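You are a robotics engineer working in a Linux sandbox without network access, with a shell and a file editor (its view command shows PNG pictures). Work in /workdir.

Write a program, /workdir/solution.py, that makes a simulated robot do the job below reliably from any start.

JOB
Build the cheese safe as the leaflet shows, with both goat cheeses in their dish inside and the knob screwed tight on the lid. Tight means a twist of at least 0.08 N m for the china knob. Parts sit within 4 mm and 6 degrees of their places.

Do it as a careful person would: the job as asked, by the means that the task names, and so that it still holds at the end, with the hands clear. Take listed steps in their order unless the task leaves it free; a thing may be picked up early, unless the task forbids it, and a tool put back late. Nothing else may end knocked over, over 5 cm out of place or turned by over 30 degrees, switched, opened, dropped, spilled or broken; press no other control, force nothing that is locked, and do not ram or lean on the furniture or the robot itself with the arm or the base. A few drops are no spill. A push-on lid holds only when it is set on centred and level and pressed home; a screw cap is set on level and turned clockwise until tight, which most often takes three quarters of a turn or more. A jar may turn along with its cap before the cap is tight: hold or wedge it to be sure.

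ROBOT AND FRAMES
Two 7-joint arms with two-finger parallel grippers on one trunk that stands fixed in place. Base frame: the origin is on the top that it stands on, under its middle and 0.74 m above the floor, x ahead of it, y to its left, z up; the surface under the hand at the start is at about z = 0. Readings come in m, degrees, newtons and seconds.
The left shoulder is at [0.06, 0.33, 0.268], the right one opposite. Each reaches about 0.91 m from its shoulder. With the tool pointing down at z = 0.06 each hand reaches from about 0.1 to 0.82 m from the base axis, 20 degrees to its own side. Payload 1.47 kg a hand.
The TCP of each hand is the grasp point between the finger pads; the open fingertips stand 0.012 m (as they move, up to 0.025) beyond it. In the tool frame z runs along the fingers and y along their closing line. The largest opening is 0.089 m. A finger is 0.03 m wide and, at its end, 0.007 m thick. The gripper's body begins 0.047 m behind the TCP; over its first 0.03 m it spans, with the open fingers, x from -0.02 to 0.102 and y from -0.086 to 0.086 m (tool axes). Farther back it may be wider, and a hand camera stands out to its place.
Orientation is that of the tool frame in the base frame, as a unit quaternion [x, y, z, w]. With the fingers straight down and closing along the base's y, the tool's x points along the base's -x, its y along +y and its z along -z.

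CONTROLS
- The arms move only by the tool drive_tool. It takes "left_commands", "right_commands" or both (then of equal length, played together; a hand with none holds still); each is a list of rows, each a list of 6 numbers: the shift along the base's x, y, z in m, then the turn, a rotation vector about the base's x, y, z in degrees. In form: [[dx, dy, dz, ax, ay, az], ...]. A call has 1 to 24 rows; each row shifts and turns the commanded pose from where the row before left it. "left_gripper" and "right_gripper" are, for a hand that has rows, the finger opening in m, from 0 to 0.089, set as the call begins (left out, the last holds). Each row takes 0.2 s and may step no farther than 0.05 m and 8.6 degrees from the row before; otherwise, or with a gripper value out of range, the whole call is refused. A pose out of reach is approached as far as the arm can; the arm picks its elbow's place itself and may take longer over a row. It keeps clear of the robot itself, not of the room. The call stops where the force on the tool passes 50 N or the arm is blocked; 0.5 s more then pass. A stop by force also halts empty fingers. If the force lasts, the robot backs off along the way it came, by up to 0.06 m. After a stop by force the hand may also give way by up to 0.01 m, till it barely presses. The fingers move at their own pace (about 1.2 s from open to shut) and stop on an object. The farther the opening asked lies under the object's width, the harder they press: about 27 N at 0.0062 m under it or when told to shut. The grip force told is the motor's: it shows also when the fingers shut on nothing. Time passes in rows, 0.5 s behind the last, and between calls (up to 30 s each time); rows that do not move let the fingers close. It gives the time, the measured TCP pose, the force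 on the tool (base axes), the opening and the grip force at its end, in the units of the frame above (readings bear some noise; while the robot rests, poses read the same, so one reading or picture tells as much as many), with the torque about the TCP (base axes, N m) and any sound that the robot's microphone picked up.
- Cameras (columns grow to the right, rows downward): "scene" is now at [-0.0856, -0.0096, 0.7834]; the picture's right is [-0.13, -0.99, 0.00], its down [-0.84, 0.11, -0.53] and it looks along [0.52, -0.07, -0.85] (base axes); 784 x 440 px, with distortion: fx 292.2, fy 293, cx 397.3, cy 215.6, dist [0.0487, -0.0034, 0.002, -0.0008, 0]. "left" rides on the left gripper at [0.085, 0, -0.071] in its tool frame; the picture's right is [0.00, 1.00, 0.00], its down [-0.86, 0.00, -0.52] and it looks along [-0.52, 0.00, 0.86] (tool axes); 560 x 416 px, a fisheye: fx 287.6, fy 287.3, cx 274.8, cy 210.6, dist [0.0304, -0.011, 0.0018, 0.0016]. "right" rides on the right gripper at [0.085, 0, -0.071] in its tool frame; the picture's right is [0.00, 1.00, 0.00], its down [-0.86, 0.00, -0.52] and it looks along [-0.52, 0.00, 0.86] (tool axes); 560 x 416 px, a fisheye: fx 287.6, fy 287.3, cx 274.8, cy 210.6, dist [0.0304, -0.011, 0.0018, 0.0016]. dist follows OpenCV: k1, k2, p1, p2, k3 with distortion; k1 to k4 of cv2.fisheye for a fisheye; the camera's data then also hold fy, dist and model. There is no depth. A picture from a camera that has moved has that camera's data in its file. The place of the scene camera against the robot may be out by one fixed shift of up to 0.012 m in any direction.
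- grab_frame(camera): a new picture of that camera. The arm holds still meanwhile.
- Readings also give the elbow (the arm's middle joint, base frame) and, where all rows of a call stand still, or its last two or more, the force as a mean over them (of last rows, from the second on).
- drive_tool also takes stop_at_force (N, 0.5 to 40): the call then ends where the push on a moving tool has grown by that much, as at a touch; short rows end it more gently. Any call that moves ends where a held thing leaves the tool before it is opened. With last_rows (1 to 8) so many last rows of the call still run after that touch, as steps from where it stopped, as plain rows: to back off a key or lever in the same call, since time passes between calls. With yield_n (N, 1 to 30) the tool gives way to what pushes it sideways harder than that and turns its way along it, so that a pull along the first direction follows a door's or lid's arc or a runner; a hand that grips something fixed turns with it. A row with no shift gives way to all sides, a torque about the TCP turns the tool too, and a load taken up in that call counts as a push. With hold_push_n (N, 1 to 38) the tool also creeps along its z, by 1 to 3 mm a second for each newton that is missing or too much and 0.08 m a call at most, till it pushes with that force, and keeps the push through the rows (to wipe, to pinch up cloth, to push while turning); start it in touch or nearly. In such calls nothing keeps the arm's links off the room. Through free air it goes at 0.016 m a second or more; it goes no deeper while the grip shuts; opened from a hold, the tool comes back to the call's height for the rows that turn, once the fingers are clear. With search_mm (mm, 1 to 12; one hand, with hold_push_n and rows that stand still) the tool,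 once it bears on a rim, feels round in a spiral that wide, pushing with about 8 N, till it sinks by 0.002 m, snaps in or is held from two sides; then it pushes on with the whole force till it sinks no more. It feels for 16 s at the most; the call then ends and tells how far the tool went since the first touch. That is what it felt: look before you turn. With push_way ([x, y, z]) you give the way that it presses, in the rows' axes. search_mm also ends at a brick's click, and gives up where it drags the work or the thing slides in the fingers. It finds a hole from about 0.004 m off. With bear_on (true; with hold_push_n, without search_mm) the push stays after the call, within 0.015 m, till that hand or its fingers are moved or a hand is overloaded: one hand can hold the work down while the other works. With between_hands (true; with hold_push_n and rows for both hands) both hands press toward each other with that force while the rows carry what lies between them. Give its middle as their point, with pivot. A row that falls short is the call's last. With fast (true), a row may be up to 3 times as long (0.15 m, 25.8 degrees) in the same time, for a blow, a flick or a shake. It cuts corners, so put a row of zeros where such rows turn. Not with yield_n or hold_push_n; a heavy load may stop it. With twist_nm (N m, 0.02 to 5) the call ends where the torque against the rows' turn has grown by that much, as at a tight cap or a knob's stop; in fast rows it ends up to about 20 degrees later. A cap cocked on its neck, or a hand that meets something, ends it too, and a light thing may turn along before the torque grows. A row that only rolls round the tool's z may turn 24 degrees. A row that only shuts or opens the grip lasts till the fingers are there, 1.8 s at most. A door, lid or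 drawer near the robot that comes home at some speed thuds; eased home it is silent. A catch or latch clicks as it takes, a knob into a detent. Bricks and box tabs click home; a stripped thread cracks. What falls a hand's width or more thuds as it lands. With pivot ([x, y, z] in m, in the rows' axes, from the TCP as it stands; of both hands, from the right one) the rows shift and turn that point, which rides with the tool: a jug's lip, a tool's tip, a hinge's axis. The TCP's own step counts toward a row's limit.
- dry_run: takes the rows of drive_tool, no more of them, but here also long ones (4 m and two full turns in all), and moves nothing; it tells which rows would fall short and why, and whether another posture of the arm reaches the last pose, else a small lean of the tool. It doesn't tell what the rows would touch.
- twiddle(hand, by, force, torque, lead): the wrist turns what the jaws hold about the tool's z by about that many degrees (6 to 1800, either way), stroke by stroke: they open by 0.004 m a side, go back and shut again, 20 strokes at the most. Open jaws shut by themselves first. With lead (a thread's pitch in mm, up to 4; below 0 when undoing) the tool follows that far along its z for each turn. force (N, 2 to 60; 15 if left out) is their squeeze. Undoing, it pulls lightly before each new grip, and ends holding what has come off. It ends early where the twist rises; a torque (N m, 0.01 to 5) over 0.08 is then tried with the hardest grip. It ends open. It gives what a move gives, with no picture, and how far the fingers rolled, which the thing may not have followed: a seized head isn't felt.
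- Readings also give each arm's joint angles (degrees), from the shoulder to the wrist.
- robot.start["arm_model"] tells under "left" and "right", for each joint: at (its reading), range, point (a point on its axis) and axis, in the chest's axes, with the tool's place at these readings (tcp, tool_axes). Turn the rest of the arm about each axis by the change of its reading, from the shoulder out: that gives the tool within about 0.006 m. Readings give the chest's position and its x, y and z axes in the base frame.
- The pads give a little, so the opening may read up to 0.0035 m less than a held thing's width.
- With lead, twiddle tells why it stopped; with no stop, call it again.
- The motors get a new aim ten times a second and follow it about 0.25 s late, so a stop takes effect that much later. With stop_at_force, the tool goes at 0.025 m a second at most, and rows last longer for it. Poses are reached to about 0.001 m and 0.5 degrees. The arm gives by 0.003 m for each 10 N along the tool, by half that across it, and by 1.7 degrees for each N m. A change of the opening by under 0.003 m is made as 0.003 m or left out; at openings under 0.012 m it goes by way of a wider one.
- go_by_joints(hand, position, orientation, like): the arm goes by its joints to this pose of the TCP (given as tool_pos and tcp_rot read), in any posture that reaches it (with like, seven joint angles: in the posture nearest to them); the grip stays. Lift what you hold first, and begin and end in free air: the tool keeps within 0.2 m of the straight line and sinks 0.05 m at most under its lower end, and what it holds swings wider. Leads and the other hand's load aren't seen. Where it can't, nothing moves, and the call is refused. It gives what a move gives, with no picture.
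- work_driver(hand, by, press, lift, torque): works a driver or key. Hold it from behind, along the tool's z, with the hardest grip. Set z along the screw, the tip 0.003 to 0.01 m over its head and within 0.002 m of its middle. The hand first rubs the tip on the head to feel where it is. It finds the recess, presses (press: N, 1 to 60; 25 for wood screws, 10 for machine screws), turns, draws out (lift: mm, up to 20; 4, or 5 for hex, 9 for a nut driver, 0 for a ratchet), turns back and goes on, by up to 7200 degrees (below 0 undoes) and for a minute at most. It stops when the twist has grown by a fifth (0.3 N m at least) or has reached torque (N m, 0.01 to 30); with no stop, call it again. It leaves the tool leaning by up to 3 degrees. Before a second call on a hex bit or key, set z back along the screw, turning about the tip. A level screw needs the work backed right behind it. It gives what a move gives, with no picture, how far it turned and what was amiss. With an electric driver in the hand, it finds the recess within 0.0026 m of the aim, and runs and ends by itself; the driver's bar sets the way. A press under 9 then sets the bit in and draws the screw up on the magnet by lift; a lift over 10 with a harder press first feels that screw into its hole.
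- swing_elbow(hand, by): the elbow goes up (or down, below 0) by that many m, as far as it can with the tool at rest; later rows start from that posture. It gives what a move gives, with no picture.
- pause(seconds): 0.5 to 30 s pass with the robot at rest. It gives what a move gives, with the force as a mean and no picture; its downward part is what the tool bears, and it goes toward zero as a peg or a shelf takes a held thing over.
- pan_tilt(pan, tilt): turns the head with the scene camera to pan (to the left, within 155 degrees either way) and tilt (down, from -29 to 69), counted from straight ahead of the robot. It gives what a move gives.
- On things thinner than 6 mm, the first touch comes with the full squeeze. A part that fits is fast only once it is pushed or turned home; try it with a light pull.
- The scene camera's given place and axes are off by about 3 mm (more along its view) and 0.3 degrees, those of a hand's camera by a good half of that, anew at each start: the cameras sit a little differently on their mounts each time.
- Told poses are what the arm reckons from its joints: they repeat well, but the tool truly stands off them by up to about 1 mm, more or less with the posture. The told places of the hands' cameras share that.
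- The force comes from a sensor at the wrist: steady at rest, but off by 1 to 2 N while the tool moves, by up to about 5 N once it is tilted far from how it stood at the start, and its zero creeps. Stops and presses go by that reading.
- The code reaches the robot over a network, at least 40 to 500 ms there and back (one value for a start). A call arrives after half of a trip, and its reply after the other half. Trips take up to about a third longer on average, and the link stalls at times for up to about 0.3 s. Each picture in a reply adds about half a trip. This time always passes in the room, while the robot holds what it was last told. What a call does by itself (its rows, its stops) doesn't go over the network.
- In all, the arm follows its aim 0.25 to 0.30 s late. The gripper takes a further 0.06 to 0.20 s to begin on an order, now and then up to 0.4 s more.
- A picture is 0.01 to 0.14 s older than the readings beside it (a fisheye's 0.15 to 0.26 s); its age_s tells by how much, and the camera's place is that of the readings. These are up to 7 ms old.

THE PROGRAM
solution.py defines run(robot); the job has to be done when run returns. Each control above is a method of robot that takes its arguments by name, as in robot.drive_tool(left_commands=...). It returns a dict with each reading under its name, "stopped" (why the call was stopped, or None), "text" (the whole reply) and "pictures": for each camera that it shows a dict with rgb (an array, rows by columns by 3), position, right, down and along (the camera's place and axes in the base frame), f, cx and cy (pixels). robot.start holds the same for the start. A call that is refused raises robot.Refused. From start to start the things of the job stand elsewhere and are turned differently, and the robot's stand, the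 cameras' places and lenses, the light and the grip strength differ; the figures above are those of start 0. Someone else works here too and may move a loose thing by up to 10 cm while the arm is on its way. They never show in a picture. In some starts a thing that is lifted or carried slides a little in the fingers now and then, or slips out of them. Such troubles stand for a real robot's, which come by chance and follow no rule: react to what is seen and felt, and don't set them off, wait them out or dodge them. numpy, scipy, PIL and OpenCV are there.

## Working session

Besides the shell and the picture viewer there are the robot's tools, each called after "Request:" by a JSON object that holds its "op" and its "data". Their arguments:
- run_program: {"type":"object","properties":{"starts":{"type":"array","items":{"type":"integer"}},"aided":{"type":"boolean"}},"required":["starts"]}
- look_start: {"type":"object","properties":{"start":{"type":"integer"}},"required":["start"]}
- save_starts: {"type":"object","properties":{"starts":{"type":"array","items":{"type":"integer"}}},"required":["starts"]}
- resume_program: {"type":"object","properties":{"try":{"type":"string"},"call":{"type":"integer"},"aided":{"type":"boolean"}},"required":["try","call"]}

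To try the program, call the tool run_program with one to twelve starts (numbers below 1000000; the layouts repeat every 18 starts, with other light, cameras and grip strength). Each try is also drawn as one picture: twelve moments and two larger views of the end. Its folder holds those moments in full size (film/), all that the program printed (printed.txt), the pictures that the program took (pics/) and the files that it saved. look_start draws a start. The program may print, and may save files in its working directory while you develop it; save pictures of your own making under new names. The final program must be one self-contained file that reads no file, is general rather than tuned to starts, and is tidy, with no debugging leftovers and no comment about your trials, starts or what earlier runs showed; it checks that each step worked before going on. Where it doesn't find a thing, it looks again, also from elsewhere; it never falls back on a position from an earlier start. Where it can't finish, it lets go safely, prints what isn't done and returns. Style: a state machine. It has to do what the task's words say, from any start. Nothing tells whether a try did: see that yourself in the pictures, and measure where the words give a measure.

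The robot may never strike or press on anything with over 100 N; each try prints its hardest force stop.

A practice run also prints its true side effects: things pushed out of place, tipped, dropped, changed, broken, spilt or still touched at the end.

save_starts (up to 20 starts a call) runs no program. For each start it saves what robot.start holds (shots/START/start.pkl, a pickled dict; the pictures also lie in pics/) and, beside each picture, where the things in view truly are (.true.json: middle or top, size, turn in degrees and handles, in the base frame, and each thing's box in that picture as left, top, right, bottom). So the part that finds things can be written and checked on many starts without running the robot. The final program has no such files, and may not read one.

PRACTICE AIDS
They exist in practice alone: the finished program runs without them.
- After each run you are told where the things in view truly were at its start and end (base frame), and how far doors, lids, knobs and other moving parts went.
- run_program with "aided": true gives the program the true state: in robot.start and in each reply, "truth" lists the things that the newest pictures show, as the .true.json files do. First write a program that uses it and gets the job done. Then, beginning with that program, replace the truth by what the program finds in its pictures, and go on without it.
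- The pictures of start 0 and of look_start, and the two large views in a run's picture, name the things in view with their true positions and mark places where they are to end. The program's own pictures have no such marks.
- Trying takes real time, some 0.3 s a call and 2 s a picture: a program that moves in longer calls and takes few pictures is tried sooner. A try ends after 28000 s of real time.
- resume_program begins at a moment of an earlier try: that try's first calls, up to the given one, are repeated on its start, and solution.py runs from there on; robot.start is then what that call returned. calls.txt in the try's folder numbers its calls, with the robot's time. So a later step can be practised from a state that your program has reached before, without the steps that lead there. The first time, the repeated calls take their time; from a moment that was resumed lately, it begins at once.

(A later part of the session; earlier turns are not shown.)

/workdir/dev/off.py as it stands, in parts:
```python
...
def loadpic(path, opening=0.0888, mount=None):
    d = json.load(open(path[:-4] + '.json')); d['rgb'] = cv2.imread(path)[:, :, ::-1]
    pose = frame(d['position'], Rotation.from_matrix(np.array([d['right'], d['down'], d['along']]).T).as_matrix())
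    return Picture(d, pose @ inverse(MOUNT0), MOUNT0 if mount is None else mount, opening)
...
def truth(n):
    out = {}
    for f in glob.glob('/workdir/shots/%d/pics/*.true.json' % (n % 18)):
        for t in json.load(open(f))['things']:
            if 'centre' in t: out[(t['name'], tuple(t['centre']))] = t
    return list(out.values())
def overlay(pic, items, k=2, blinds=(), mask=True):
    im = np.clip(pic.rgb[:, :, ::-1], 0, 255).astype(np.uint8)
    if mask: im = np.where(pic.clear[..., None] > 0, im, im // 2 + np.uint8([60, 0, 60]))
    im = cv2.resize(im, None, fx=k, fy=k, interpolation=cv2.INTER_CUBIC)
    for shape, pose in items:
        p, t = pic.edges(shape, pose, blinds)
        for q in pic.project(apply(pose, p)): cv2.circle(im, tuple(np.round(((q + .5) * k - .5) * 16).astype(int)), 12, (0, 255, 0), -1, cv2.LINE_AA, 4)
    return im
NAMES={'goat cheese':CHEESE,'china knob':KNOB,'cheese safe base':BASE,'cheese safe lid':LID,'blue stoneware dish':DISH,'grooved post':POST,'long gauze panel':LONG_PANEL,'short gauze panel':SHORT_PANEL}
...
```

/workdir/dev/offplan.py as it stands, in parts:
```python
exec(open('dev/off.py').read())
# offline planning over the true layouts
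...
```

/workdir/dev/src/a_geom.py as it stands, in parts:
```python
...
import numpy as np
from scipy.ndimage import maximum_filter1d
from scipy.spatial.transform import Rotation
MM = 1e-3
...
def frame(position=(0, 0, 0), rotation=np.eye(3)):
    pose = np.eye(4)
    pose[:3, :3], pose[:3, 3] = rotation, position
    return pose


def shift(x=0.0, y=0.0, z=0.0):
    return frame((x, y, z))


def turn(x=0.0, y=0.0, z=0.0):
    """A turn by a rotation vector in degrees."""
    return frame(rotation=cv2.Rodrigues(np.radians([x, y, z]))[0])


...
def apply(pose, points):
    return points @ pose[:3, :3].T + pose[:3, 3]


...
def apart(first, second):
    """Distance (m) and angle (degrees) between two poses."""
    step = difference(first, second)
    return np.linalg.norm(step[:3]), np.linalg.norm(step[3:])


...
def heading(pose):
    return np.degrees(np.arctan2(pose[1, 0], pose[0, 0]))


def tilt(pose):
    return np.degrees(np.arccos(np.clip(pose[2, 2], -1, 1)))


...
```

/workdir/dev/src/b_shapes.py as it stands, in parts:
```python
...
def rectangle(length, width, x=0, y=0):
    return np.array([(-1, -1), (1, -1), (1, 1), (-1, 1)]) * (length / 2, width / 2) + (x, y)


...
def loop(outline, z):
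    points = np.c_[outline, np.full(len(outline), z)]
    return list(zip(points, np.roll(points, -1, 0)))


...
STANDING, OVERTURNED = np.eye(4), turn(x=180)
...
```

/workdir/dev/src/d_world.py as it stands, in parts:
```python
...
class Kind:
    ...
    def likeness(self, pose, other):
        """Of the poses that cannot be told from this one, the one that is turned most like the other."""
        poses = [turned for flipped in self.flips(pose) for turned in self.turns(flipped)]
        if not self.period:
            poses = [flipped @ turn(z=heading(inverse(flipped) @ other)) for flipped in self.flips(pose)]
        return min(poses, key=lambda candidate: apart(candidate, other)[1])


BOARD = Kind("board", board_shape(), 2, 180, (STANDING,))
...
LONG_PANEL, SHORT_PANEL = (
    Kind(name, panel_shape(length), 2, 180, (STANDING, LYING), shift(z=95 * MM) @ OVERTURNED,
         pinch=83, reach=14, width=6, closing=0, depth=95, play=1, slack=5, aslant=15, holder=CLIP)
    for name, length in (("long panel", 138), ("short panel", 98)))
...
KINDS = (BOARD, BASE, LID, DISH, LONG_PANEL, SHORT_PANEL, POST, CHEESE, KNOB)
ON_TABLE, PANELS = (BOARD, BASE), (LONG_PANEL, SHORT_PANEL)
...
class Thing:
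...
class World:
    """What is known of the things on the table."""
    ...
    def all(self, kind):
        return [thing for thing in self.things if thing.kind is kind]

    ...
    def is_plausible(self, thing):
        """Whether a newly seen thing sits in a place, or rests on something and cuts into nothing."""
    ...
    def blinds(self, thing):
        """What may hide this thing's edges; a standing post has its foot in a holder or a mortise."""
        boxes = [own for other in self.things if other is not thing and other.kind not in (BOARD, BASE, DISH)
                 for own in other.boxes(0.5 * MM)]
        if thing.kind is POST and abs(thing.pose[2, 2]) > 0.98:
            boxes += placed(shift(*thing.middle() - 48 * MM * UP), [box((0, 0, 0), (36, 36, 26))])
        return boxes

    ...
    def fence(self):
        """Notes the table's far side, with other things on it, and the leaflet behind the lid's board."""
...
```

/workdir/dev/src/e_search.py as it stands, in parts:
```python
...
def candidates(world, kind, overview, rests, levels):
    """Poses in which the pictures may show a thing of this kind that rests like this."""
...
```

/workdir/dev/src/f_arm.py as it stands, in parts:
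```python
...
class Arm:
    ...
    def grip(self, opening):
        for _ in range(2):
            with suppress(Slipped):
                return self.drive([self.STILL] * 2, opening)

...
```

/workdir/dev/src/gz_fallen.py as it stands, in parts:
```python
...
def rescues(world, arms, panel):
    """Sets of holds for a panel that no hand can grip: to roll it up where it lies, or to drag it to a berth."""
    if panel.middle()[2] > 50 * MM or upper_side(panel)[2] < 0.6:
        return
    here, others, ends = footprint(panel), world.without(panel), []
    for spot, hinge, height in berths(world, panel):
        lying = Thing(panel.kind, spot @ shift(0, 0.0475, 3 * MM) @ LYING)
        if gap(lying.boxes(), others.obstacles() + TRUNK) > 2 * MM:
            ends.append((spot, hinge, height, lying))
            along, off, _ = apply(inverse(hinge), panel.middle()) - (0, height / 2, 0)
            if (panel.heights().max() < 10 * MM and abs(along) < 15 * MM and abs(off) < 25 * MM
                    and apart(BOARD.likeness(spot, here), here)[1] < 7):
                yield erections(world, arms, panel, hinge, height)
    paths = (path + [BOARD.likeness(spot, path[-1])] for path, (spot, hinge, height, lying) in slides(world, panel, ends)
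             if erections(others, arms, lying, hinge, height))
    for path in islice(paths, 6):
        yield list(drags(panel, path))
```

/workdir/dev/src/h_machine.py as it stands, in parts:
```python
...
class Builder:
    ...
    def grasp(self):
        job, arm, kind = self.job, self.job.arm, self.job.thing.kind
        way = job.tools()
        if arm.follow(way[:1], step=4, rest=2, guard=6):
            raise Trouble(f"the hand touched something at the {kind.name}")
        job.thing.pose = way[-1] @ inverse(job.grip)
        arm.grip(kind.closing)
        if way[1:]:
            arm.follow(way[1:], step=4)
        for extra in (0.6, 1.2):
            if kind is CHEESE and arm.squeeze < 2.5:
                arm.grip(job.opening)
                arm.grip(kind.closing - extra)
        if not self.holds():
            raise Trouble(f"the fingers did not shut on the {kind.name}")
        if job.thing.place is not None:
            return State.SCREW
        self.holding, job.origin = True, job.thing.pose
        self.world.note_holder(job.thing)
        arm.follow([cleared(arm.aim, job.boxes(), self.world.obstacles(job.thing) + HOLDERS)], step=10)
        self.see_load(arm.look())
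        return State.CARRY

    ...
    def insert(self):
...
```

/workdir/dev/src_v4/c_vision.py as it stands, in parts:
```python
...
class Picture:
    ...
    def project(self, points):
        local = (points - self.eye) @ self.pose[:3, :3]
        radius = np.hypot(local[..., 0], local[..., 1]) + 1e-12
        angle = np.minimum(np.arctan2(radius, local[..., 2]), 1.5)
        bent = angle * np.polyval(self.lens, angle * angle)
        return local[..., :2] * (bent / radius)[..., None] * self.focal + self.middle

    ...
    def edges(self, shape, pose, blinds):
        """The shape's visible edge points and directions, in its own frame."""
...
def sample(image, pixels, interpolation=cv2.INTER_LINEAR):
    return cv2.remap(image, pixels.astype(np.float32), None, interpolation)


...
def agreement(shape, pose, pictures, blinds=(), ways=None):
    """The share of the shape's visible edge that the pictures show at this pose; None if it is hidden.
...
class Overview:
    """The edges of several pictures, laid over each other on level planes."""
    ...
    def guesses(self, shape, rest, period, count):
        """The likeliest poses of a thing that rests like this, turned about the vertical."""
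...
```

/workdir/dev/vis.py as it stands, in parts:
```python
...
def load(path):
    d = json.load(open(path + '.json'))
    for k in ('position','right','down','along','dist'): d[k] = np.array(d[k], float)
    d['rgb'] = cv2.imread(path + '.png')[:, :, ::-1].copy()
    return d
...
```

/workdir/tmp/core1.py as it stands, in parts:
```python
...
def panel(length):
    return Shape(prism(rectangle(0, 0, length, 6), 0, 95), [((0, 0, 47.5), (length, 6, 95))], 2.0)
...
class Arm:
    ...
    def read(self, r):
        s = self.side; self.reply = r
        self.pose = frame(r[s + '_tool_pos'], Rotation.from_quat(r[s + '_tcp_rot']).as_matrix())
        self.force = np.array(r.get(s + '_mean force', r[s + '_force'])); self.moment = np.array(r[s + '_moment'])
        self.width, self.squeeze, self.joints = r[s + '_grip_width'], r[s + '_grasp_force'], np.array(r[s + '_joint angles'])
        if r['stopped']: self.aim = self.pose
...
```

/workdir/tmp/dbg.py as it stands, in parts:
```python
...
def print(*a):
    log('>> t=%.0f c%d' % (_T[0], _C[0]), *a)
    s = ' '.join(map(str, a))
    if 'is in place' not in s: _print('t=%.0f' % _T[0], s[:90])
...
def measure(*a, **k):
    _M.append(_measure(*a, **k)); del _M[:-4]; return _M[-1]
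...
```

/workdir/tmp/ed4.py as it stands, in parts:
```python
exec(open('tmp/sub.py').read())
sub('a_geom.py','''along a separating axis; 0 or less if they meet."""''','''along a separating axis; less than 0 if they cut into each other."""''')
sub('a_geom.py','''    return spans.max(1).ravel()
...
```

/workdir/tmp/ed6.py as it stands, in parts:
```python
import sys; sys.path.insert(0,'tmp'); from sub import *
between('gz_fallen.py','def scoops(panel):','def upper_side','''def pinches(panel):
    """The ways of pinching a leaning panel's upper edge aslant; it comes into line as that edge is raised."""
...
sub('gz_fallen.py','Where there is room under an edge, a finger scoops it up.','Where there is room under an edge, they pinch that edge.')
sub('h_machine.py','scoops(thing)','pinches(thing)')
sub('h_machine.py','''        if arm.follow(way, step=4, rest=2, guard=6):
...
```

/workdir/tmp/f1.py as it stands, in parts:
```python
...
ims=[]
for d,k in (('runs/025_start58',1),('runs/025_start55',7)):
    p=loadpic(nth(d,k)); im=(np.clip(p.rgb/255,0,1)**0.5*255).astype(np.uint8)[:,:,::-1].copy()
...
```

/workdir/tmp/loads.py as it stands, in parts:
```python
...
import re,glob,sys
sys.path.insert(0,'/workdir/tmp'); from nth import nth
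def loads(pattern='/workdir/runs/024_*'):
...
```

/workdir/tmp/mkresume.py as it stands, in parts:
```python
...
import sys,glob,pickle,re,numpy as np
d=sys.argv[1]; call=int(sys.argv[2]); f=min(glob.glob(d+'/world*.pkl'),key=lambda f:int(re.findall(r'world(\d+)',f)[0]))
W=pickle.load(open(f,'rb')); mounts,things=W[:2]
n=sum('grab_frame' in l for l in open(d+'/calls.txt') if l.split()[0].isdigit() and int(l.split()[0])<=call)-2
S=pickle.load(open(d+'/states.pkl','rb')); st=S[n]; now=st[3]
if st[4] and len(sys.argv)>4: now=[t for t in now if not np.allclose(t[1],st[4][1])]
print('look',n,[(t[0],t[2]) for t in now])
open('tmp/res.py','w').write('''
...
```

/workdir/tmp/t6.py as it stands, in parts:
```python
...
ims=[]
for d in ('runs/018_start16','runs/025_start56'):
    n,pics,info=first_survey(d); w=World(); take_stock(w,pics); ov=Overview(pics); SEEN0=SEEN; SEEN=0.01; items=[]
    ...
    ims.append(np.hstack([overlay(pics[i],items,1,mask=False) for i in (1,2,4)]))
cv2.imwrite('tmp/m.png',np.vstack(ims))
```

```bash
cd /workdir
python - <<'E'
import sys; sys.path.insert(0,'/workdir/tmp'); from sub import *
sub('h_machine.py','''        arm.grip(job.opening)
        self.holding, thing.pose, thing.place''','''        # A panel that stands free is easily upset; fingers that stay close to it steady it.
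        arm.grip(thing.kind.width + 7 if thing.kind in PANELS and not job.depth else job.opening)
        self.holding, thing.pose, thing.place''')
sub('gz_fallen.py','apart(BOARD.likeness(spot, here), here)[1] < 7','apart(BOARD.likeness(spot, here), here)[1] < 18')
s=open('/workdir/tmp/mkresume.py').read()
s=s.replace("f=min(glob.glob(d+'/world*.pkl')","import os; f=min(glob.glob(os.environ.get('FIRST',d)+'/world*.pkl')")
s=s.replace("""n=sum('grab_frame' in l for l in open(d+'/calls.txt') if l.split()[0].isdigit() and int(l.split()[0])<=call)-2
S=pickle.load(open(d+'/states.pkl','rb'));""","""S=pickle.load(open(d+'/states.pkl','rb'))
n=max(S)-sum('grab_frame' in l for l in open(d+'/calls.txt') if l.split()[0].isdigit() and int(l.split()[0])>call)
""").replace("\n st=S[n]","\nst=S[n]")
open('/workdir/tmp/mkresume.py','w').write(s)
E
tail -5 runs/034_start62/calls.txt; FIRST=runs/026_start62 python tmp/mkresume.py runs/034_start62 1108 700 1 && dev/build.sh tmp/dbg.py tmp/res.py
```

```text
1105 1657.8 s drive_tool
1106 1659.5 s drive_tool
1107 1661.0 s drive_tool
1108 1661.1 s dry_run
1109 1664.9 s drive_tool
look 64 [('board', None), ('board', None), ('base', None), ('lid', None), ('dish', 0), ('long panel', 8), ('long panel', 7), ('short panel', 10), ('post', 6), ('post', 3), ('post', 5), ('post', 4), ('cheese', 1), ('knob', None), ('cheese', 2)]
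1975 solution.py
```

Request:
{"op": "resume_program", "data": {"try": "034_start62", "call": 1109, "aided": true}}

```text
start 62: the program ran to its end; ended at 2355 s after 418 calls; force stops 0; side effects: none; picture: runs/036_start62/film.png
truly, at the start (base frame, m): cheese safe base middle [0.309, 0.02, 0.013], turned 80.0 degrees; grooved post middle [0.275, 0.39, 0.068], turned -90.0 degrees; grooved post middle [0.275, 0.33, 0.068], turned 0.0 degrees; grooved post middle [0.275, 0.27, 0.068], turned -90.0 degrees; grooved post middle [0.275, 0.21, 0.068], turned 0.0 degrees; long gauze panel middle [0.505, 0.355, 0.057], turned -90.0 degrees; long gauze panel middle [0.405, 0.355, 0.057], turned -90.0 degrees; short gauze panel middle [0.455, 0.225, 0.057], turned -90.0 degrees; short gauze panel middle [0.35, 0.225, 0.057], turned -90.0 degrees; blue stoneware dish middle [0.294, -0.193, 0.018], turned -113.0 degrees; goat cheese middle [0.346, -0.403, 0.023], turned -121.0 degrees; goat cheese middle [0.179, -0.333, 0.017], turned 63.0 degrees; cheese safe lid middle [0.472, -0.254, 0.036], turned -87.0 degrees; china knob middle [0.164, -0.195, 0.016], turned -157.0 degrees; lid board middle [0.394, -0.258, 0.011], turned -87.0 degrees; small red t-shirt middle [0.661, 0.029, 0.032], its own corners (two of the hem, then the upper outer ends) [[0.576, 0.014, 0.002], [0.653, 0.033, 0.001], [0.709, -0.069, 0.001], [0.604, 0.103, 0.001]], the middle of its top edge [0.751, 0.001, 0.002], 21% lying open
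truly, at the end (base frame, m): cheese safe base middle [0.309, 0.02, 0.013], turned 80.0 degrees; grooved post middle [0.35, -0.064, 0.064], turned 80.0 degrees; grooved post middle [0.242, -0.044, 0.064], turned -11.0 degrees; grooved post middle [0.377, 0.083, 0.064], turned 170.0 degrees; grooved post middle [0.269, 0.103, 0.064], turned -101.0 degrees; long gauze panel middle [0.364, 0.009, 0.073], turned 80.0 degrees; long gauze panel middle [0.256, 0.029, 0.073], turned 80.0 degrees; short gauze panel middle [0.323, 0.093, 0.073], turned -10.0 degrees; short gauze panel middle [0.231, 0.042, 0.047], turned -100.0 degrees; blue stoneware dish middle [0.308, 0.02, 0.029], turned -100.0 degrees; goat cheese middle [0.303, -0.006, 0.047], turned -42.0 degrees; goat cheese middle [0.313, 0.05, 0.047], turned 111.0 degrees; cheese safe lid middle [0.472, -0.254, 0.036], turned -87.0 degrees; china knob middle [0.164, -0.195, 0.016], turned -157.0 degrees
t=2047 CHOOSE: a short panel is not in sight
t=2136 CHOOSE: a short panel is not in sight
t=2227 CHOOSE: a short panel is not in sight
t=2316 CHOOSE: a short panel is not in sight
t=2355 Not done: short panel not in place, lid not in place, knob not in place, knob not screwed
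```

```bash
cd /workdir && cut -c1-260 runs/036_start62/log.txt
```

```text
SURVEY t=1750 c66 #12 board [389 299   5] t0 s0; board [ 393 -258    5] t0 s0; base [308  21  13] t0 s0; lid [ 472 -254   36] t0 s0; knob [ 163 -195   16] t0 s0; short [179  51   3] t89 s48 placed [0, 1, 2, 3, 4, 5, 6, 7, 8, 10] []
JOB t=1793 c75 right short panel [179.3  51.4   2.8] tilt 90 State.DRAG way 3 open 20 pen 4.0 pick [399.6  72.6  33.7 267.7   0.    0. ] end [181.1  51.   33.7]
   see short panel #13 0.55 0.55 [0.1 0.6 0.3 0.  0.  0.6] tilt 90.0
   follow False [178.7  53.   36.5] F [-0.5  0.6 -0.4]
   follow False [179.7  52.2  36.5] F [-0.4  0.7 -0.7]
   see short panel #14 0.55 0.55 [-0.1  0.2  0.5  0.   0.  -0.2] tilt 90.0
   follow False [179.9  52.3  34.5] F [-0.2  0.3 -0.6]
   see short panel #15 0.68 0.68 [-0.1  0.3  0.3  0.  -0.  -0.1] tilt 90.0
   follow False [178.9  51.2  34.4] F [-0.1  0.6 -0.4]
   feel [179.1  51.7  31. ] F [-0.4 -0.9  2.7] lim 2.4
   follow False [167.1  51.9  30.8] F [-0.2 -0.2  3.1]
   feel [167.1  51.9  30.8] F [-0.2 -0.2  3.1] lim 2.4
   follow False [180.7  51.5  31. ] F [-1.6  0.7  2.9]
   feel [180.7  51.5  31. ] F [-1.6  0.7  2.9] lim 2.4
   unreachable right 6 [228.5  12.6 339.7 167.4  -0.   25. ] short: row 2, 3, 4, 5, 6 (row 2: the arm would meet the robot's body; short by 0.028 m and 10.0 de
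   unwind right [330.   -8.  339.7 148.    0.   25. ]
SURVEY t=1907 c156 #27 board [389 299   5] t0 s0; board [ 393 -258    5] t0 s0; base [308  21  13] t0 s0; lid [ 472 -254   36] t0 s0; knob [ 163 -195   16] t0 s0; short [181  52   3] t89 s51 placed [0, 1, 2, 3, 4, 5, 6, 7, 8, 10] []
JOB t=1907 c158 left short panel [181.3  52.    2.8] tilt 90 State.ERECT way 4 open 0 pen 0.0 pick [273.6 -77.3  26.8 157.1   0.    0. ] end [222.7  44.6 121.8]
   see short panel #28 0.49 0.63 [ 2.4  1.4  0.2 -0.  -0.  -0.1] tilt 90.0
   follow False [122.5  64.1  36.8] F [ 0.2 -0.6  0.9]
   see short panel #29 0.47 0.54 [-1.1 -1.7  0.4  0.  -0.   0.2] tilt 90.0
   follow False [121.2  62.5  27.3] F [0.3 0.1 1.1]
   see short panel #30 0.55 0.55 [ 0.2  0.1  0.4  0.  -0.  -0.2] tilt 90.0
   ! 1948.5 stopped in row 8 (left hand): the force on the tool changed by as much as w [] [132.1  60.9  26.7]
   follow True [132.1  60.9  26.7] F [ 0.3 -0.5  0.7]
   feel [130.7  60.6  24.3] F [0.1 0.8 3.4] lim 2.4
   follow False [136.2  60.5  41.1] F [-4.2  0.7  1.4]
   follow False [140.3  59.7  56.9] F [-5.3  1.1  2.3]
   follow False [146.6  58.4  72.5] F [-7.9  2.7  4.8]
   follow False [156.1  56.5  85.8] F [-4.5  2.3  4.7]
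   follow False [168.   54.   97.9] F [-4.2  2.8  6.1]
   follow False [181.8  51.3 107.7] F [-2.7  1.9  5.8]
   follow False [196.   48.7 113.9] F [-1.5  1.2  5.1]
   follow False [210.9  46.4 117.8] F [-0.6 -0.3  5.2]
   follow False [226.7  43.3 118.9] F [-0.4  0.   3.8]
SURVEY t=2047 c242 #42 board [389 299   5] t0 s0; board [ 393 -258    5] t0 s0; base [308  20  13] t0 s0; lid [ 472 -254   36] t0 s0; knob [ 163 -195   16] t0 s0 placed [0, 1, 2, 3, 4, 5, 6, 7, 8, 10] ['short panel']
>> t=2047 c242 CHOOSE: a short panel is not in sight
SURVEY t=2136 c298 #54 board [389 300   5] t0 s0; board [ 393 -258    5] t0 s0; base [309  20  13] t0 s0; lid [ 472 -254   36] t0 s0; knob [ 163 -195   16] t0 s0 placed [0, 1, 2, 3, 4, 5, 6, 7, 8, 10] ['short panel']
>> t=2136 c298 CHOOSE: a short panel is not in sight
SURVEY t=2227 c354 #66 board [389 299   5] t0 s0; board [ 393 -258    5] t0 s0; base [308  20  13] t0 s0; lid [ 472 -254   36] t0 s0; knob [ 163 -195   16] t0 s0 placed [0, 1, 2, 3, 4, 5, 6, 7, 8, 10] ['short panel']
>> t=2227 c354 CHOOSE: a short panel is not in sight
SURVEY t=2316 c411 #78 board [389 299   5] t0 s0; board [ 393 -258    5] t0 s0; base [309  20  13] t0 s0; lid [ 472 -254   36] t0 s0; knob [ 163 -195   16] t0 s0 placed [0, 1, 2, 3, 4, 5, 6, 7, 8, 10] ['short panel']
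>> t=2316 c411 CHOOSE: a short panel is not in sight
SURVEY t=2316 c411 #78 board [389 299   5] t0 s0; board [ 393 -258    5] t0 s0; base [309  20  13] t0 s0; lid [ 472 -254   36] t0 s0; knob [ 163 -195   16] t0 s0 placed [0, 1, 2, 3, 4, 5, 6, 7, 8, 10] ['short panel']
>> t=2355 c418 Not done: short panel not in place, lid not in place, knob not in place, knob not screwed tight
```

```bash
cd /workdir
cat > tmp/g1.py <<'E'
exec(open('dev/off.py').read()); sys.path.insert(0,'tmp'); from nth import nth
ims=[]
for d,n in [('036_start62',37),('033_start62',47),('026_start61',11),('026_start63',11),('026_start64',11),('026_start66',11),('026_start68',11),('025_start56',8),('025_start58',8)]:
    p=loadpic(nth('runs/'+d,n)); L=p.logarithm; L=L-0
    g=np.minimum(L[...,1]-L[...,0]+0.08,(L[...,1]-L[...,2]))
    g=np.minimum(L@np.float32([-1,2,-1])/2, L[...,1]-L[...,0]+.1)
    im=np.hstack([p.rgb[...,::-1],np.repeat(np.clip(g/0.2,0,1)[...,None]*255,3,2)]).astype(np.uint8); ims.append(cv2.resize(im,None,fx=.56,fy=.56,interpolation=cv2.INTER_AREA))
cv2.imwrite('tmp/m.png',np.vstack([np.hstack(ims[i:i+3]) for i in (0,3,6)]))
E
python tmp/g1.py
```

```text
(no output)
```

View /workdir/tmp/m.png

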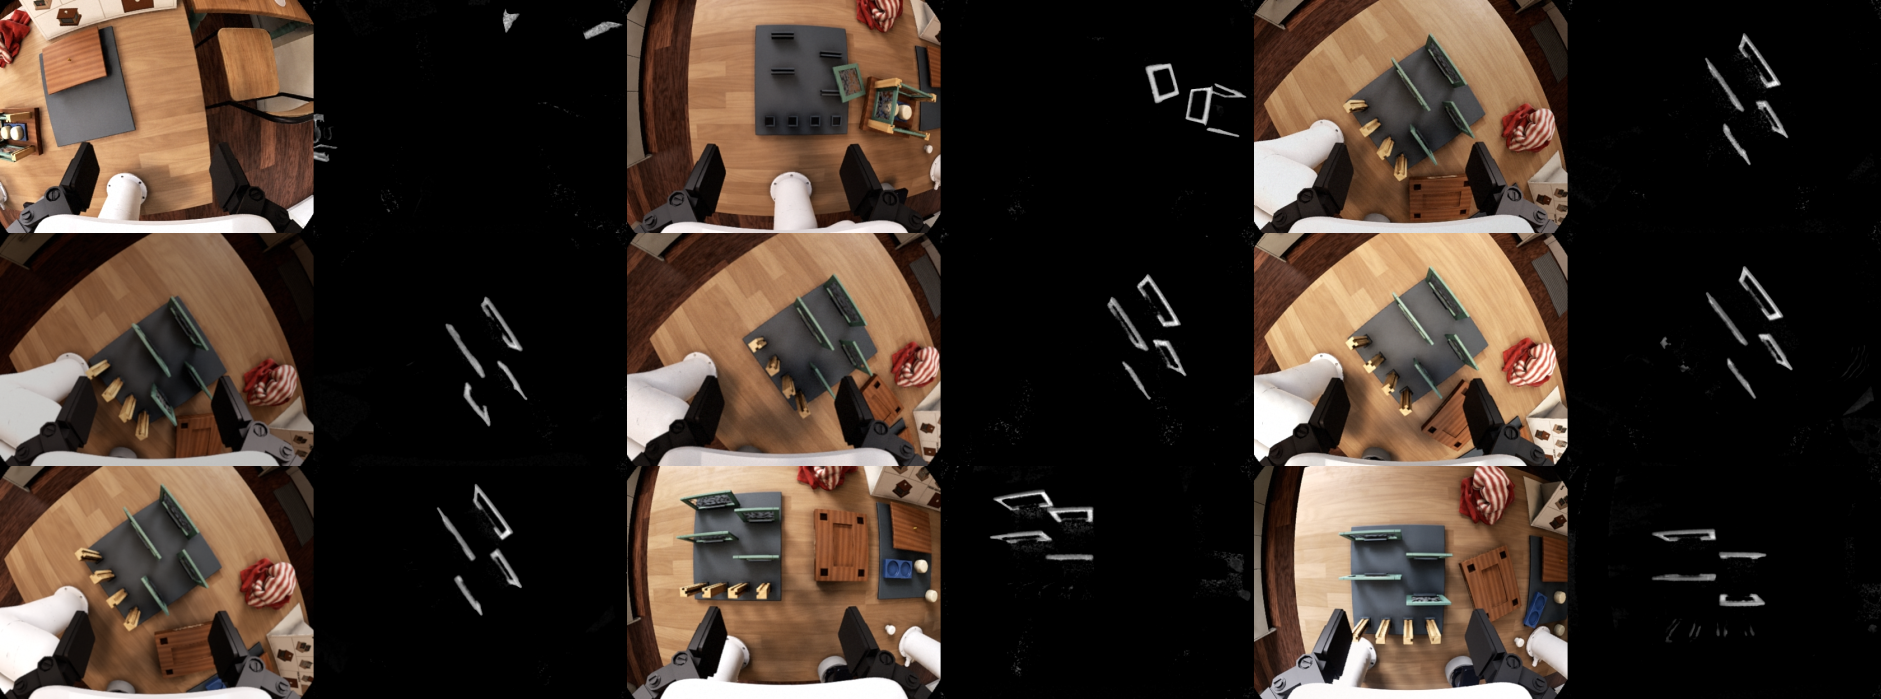

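```bash
cd /workdir && python - <<'E'
import sys; sys.path.insert(0,'/workdir/tmp'); from sub import *
p='/workdir/dev/src/c_vision.py'; s=open(p).read()
s=s.rstrip('\n')+'''


def frame_points(panel):
    """Points along the middle of a panel's four bars."""
    bars = loop(rectangle(np.ptp(panel.hull[:, 0]) / MM - 13, 82, 0, 47.5), 0)
    return np.vstack([np.linspace(start, end, 10, endpoint=False) for start, end in bars])[:, (0, 2, 1)] * MM


def green_guesses(panel, pictures, known, count):
    """The likeliest poses of a panel in any attitude, going by the green that the known ones do not explain."""
    cell, origin, size = 5 * MM, np.array([-0.04, -0.62, -0.01]), (150, 250, 44)
    grid = np.float32(origin + cell * np.indices(size).reshape(3, size[0], -1).transpose(1, 2, 0))
    votes = np.zeros(grid.shape[:2], np.float32)
    for picture in pictures:
        red, green, blue = picture.logarithm.transpose(2, 0, 1)
        evidence = np.clip(np.minimum(green - (red + blue) / 2, green - red + 0.1) / 0.08 - 0.8, -0.5, 1)
        for shape, pose in known:
            outline = picture.project(apply(pose, frame_points(shape))).astype(np.int32)
            cv2.polylines(evidence, [outline], True, 0, int(2 + 4.4 / np.linalg.norm(pose[:3, 3] - picture.eye)))
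        votes += sample(cv2.blur(evidence * picture.clear, (3, 3)), picture.project(grid))
    votes = gaussian_filter(np.maximum(votes, 0).reshape(size), 0.7)

    def merits(rotations, positions):
        spots = (points @ rotations.as_matrix().transpose(0, 2, 1) + positions[:, None] - origin) / cell
        return np.sqrt(map_coordinates(votes, spots.transpose(2, 0, 1), order=1)).mean(1)

    chance, points = np.random.default_rng(0), frame_points(panel)
    middle, points = points.mean(0), points - points.mean(0)
    rotations = Rotation.from_quat(chance.normal(size=(60000, 4)))
    positions = (chance.choice(grid.reshape(-1, 3)[np.argsort(votes, None)[-500:]], len(rotations))
                 - rotations.apply(chance.choice(points, len(rotations))))
    best = np.argsort(-merits(rotations, positions))[:600]
    quaternions, positions, scores = rotations[best].as_quat(), positions[best], np.zeros(len(best))
    for spread in np.geomspace(10 * MM, 0.5 * MM, 200):
        turned = Rotation.from_rotvec(chance.normal(0, spread / 0.05, positions.shape)) * Rotation.from_quat(quaternions)
        shifted = chance.normal(positions, spread)
        better = (trial := merits(turned, shifted)) > scores
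        quaternions[better], positions[better], scores[better] = turned.as_quat()[better], shifted[better], trial[better]
    poses = []
    for k in np.argsort(-scores):
        if len(poses) < count and all(np.linalg.norm(positions[k] - apply(pose, middle)) > 4 * MM for pose in poses):
            poses.append(frame(positions[k], Rotation.from_quat(quaternions[k]).as_matrix()) @ shift(*-middle))
    return poses


'''
open(p,'w').write(s)
sub('a_geom.py','from scipy.ndimage import maximum_filter1d','from scipy.ndimage import gaussian_filter, map_coordinates, maximum_filter1d')
s=open('/workdir/tmp/nth.py').read()
open('/workdir/tmp/nth.py','w').write('''import glob,sys,os,pickle
def nth(d,n):
    fs=[f for f in glob.glob(d+'/pics/*.png') if 'scene' not in f and '/000_' not in f]
    fs.sort(key=lambda f:int(os.path.basename(f).split('_')[0]))
    if os.path.exists(d+'/states.pkl'): return fs[len(fs)-max(pickle.load(open(d+'/states.pkl','rb')))+n-1]
    return fs[2:][n-1]
if __name__=='__main__': print(' '.join(nth(sys.argv[1],int(n)) for n in sys.argv[2:]))
''')
E
cat > tmp/sc.py <<'E'
# scenes of later surveys: scene(run, look) -> (world before that survey, pictures, truth)
exec(open('dev/off.py').read()); sys.path.insert(0,'tmp'); from nth import nth
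import re
K={k.name:k for k in KINDS}
def survey_looks(d): return sorted(int(re.findall(r'world(\d+)',f)[0]) for f in glob.glob(d+'/world*.pkl'))
def pics_of(d,ns):
    S=pickle.load(open(d+'/states.pkl','rb')); return [loadpic(nth(d,k),S[k][2],S[k][1]) for k in ns]
def scene(d,n):
    S=pickle.load(open(d+'/states.pkl','rb')); W=pickle.load(open(d+'/world%d.pkl'%n,'rb'))
    w=World(); w.things=[Thing(K[a],p,pl) for a,p,pl in S[n][3]]
    if len(W)>2:
        w.leaflet,w.far_side=W[2:4]
        for t in w.all(BOARD): t.holders=min(((apart(t.pose,p)[0],h) for (a,p,_),h in zip(W[1],W[4]) if a=='board'),key=lambda e:e[0])[1]
    else: w.fence()
    T={}
    if os.path.exists(d+'/truth.pkl'):
        for k,v in pickle.load(open(d+'/truth.pkl','rb')).items():
            if n-12<k<=n:
                for t in v:
                    if 'centre' in t and t['name'] in NAMES: T[(t['name'],tuple(t['centre']))]=t
    return w,pics_of(d,range(n-11,n+1)),list(T.values())
def err(th,T):
    ts=[t for t in T if NAMES[t['name']] is th.kind]
    if not ts: return '?'
    t=min(ts,key=lambda t:np.linalg.norm(th.middle()-t['centre']))
    return 'e%.1f t%d/%d'%(np.linalg.norm(th.middle()-t['centre'])*1000,min(tilt(th.pose),180-tilt(th.pose)) if th.kind.flip is not None else tilt(th.pose),min(t['tilt'],180-t['tilt']) if th.kind.flip is not None else t['tilt'])
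E
cat > tmp/g2.py <<'E'
exec(open('tmp/sc.py').read())
for d,n in [('036_start62',42),('036_start62',54),('033_start62',51),('033_start62',12),('034_start62',31),('036_start62',12)]:
    w,P,T=scene('runs/'+d,n); w.things=[t for t in w.things if t.kind is not SHORT_PANEL or t.place]
    t0=time.time(); G=green_guesses(SHORT_PANEL.shape,P,[(t.kind.shape,t.pose) for t in w.things if t.kind in PANELS],4); print(d,n,'%.1fs'%(time.time()-t0))
    for g in G:
        s=''
        for p in (g,g@shift(z=.0475)@turn(y=90)@shift(z=-.0475)):
            th=Thing(SHORT_PANEL,p); s+=' | '+err(th,T)
            for _ in range(2): th.pose,sc=measure(w,th,P,lean=12)
            s+=' -> %s %.2f %s'%(err(th,T),sc or 0,w.is_plausible(th))
        print(s)
E
python tmp/g2.py
```

```text
036_start62 42 2.5s
 | e11.2 t86/0 -> e4.5 t88/0 0.44 True | e11.2 t9/0 -> e4.3 t4/0 0.46 True
 | e15.5 t10/0 -> e11.1 t7/0 0.32 True | e15.5 t85/0 -> e9.1 t86/0 0.32 True
 | e7.4 t87/0 -> e4.5 t88/0 0.44 True | e7.4 t7/0 -> e4.5 t4/0 0.46 True
 | e19.5 t85/0 -> e11.7 t86/0 0.32 True | e19.5 t11/0 -> e11.6 t7/0 0.33 True
036_start62 54 2.6s
 | e13.6 t87/0 -> e4.9 t89/0 0.41 True | e13.6 t10/0 -> e4.5 t4/0 0.43 True
 | e9.7 t86/0 -> e4.6 t89/0 0.40 True | e9.7 t10/0 -> e4.0 t4/0 0.44 True
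 | e18.4 t87/0 -> e11.2 t86/0 0.29 True | e18.4 t10/0 -> e5.1 t5/0 0.43 True
 | e7.6 t89/0 -> e5.4 t89/0 0.41 True | e7.6 t10/0 -> e5.2 t5/0 0.43 True
033_start62 51 2.6s
 | e1.2 t89/90 -> e1.2 t89/90 0.70 True | e1.2 t68/90 -> e2.8 t68/90 0.45 True
 | e4.3 t86/90 -> e1.2 t89/90 0.70 True | e4.3 t64/90 -> e3.1 t68/90 0.46 False
 | e5.5 t82/90 -> e1.2 t89/90 0.70 True | e5.5 t64/90 -> e3.6 t67/90 0.46 False
 | e5.1 t57/90 -> e4.4 t65/90 0.48 False | e5.1 t87/90 -> e1.2 t89/90 0.71 True
033_start62 12 2.6s
 | e1.2 t74/72 -> e0.7 t71/72 0.59 True | e1.2 t89/72 -> e1.2 t88/72 0.49 False
 | e5.4 t69/72 -> e0.7 t71/72 0.59 True | e5.4 t82/72 -> e1.3 t88/72 0.49 False
 | e5.7 t76/72 -> e0.7 t71/72 0.59 True | e5.7 t82/72 -> e1.8 t87/72 0.45 False
 | e7.1 t76/72 -> e0.7 t71/72 0.59 True | e7.1 t77/72 -> e1.0 t85/72 0.43 False
034_start62 31 2.6s
 | e1.9 t89/90 -> e0.4 t89/90 0.58 True | e1.9 t89/90 -> e1.2 t87/90 0.51 False
 | e2.8 t89/90 -> e0.3 t89/90 0.58 True | e2.8 t89/90 -> e1.2 t87/90 0.51 False
 | e6.2 t89/90 -> e0.4 t89/90 0.58 True | e6.2 t89/90 -> e1.2 t87/90 0.51 False
 | e13.0 t86/90 -> e0.4 t89/90 0.58 True | e13.0 t80/90 -> e1.2 t87/90 0.51 False
036_start62 12 2.2s
 | e2.0 t89/90 -> e0.9 t87/90 0.62 True | e2.0 t89/90 -> e1.1 t88/90 0.45 False
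 | e3.9 t87/90 -> e1.1 t88/90 0.45 False | e3.9 t82/90 -> e0.9 t87/90 0.62 True
 | e6.1 t81/90 -> e1.1 t88/90 0.45 False | e6.1 t81/90 -> e0.9 t87/90 0.62 True
 | e9.9 t85/90 -> e0.9 t87/90 0.62 True | e9.9 t78/90 -> e1.1 t87/90 0.45 False
```

```bash
cd /workdir && cat > tmp/g3.py <<'E'
exec(open('tmp/sc.py').read())
w,P,T=scene('runs/036_start62',42); print([t for t in T if 'short' in t['name']])
th=Thing(SHORT_PANEL,shift(.231,.042)@turn(z=-100))
for lean in (0,0,12):
    p,sc=measure(w,th,P,lean=lean); print(p[:3,3],heading(p),tilt(p),sc); 
    if not lean: th.pose=p
print(w.is_plausible(th),[round(agreement(th.kind.shape,th.pose,[p],w.blinds(th)) or 0,2) for p in P])
ov=Overview(P); print([(c[:2,3]*1000).round().tolist() for c in candidates(w,SHORT_PANEL,ov,SHORT_PANEL.rests[:1],(0,))])
print([(c[:2,3]*1000).round().tolist() for c in ov.guesses(SHORT_PANEL.shape,STANDING,180,30)])
ims=[]
for p in P:
    c=p.project(th.middle()).astype(int)
    if 40<c[0]<520 and 40<c[1]<376:
        im=overlay(p,[(th.kind.shape,th.pose)],4,w.blinds(th),False); im=cv2.copyMakeBorder(im,200,200,200,200,0); ims.append(im[c[1]*4:c[1]*4+400,c[0]*4:c[0]*4+400])
while len(ims)%4: ims.append(ims[0]*0)
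cv2.imwrite('tmp/m.png',np.vstack([np.hstack(ims[i:i+4]) for i in range(0,len(ims),4)]))
E
python tmp/g3.py
```

```text
[{'name': 'short gauze panel', 'centre': [0.323, 0.093, 0.073], 'size': [0.098, 0.006, 0.095], 'yaw': -10.0, 'tilt': 0, 'foot_top_z': [0.026, 0.121]}, {'name': 'short gauze panel', 'centre': [0.231, 0.042, 0.047], 'size': [0.098, 0.006, 0.095], 'yaw': -100.0, 'tilt': 0, 'foot_top_z': [0.0, 0.095]}]
[ 0.23  0.04 -0.  ] -100.2446133555228 0.0 0.5028455425403323
[ 0.23  0.04 -0.  ] -100.25786717921378 0.0 0.5028975081321796
[ 0.23  0.04 -0.  ] -100.30942200681562 0.8033574176228971 0.5100960161829777
True [np.float64(0.55), np.float64(0.27), np.float64(0.3), np.float64(0.72), np.float64(0.43), np.float64(0.41), np.float64(0.67), 0, np.float64(0.63), np.float64(0.82), np.float64(0.67), np.float64(0.43)]
[[18.0, 82.0], [234.0, 42.0]]
[[620.0, -412.0], [608.0, -446.0], [324.0, 96.0], [356.0, 0.0], [364.0, -14.0], [254.0, 14.0], [364.0, 34.0], [18.0, 82.0], [234.0, 42.0], [254.0, 56.0], [360.0, 16.0], [248.0, -2.0], [308.0, 98.0], [348.0, -16.0], [256.0, 30.0], [620.0, -372.0], [366.0, 50.0], [20.0, -230.0], [610.0, -430.0], [334.0, 82.0], [314.0, 82.0], [622.0, -312.0], [14.0, 26.0], [632.0, 34.0], [282.0, 16.0], [362.0, -30.0], [622.0, 52.0], [600.0, 44.0], [262.0, 74.0], [610.0, 68.0]]
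```

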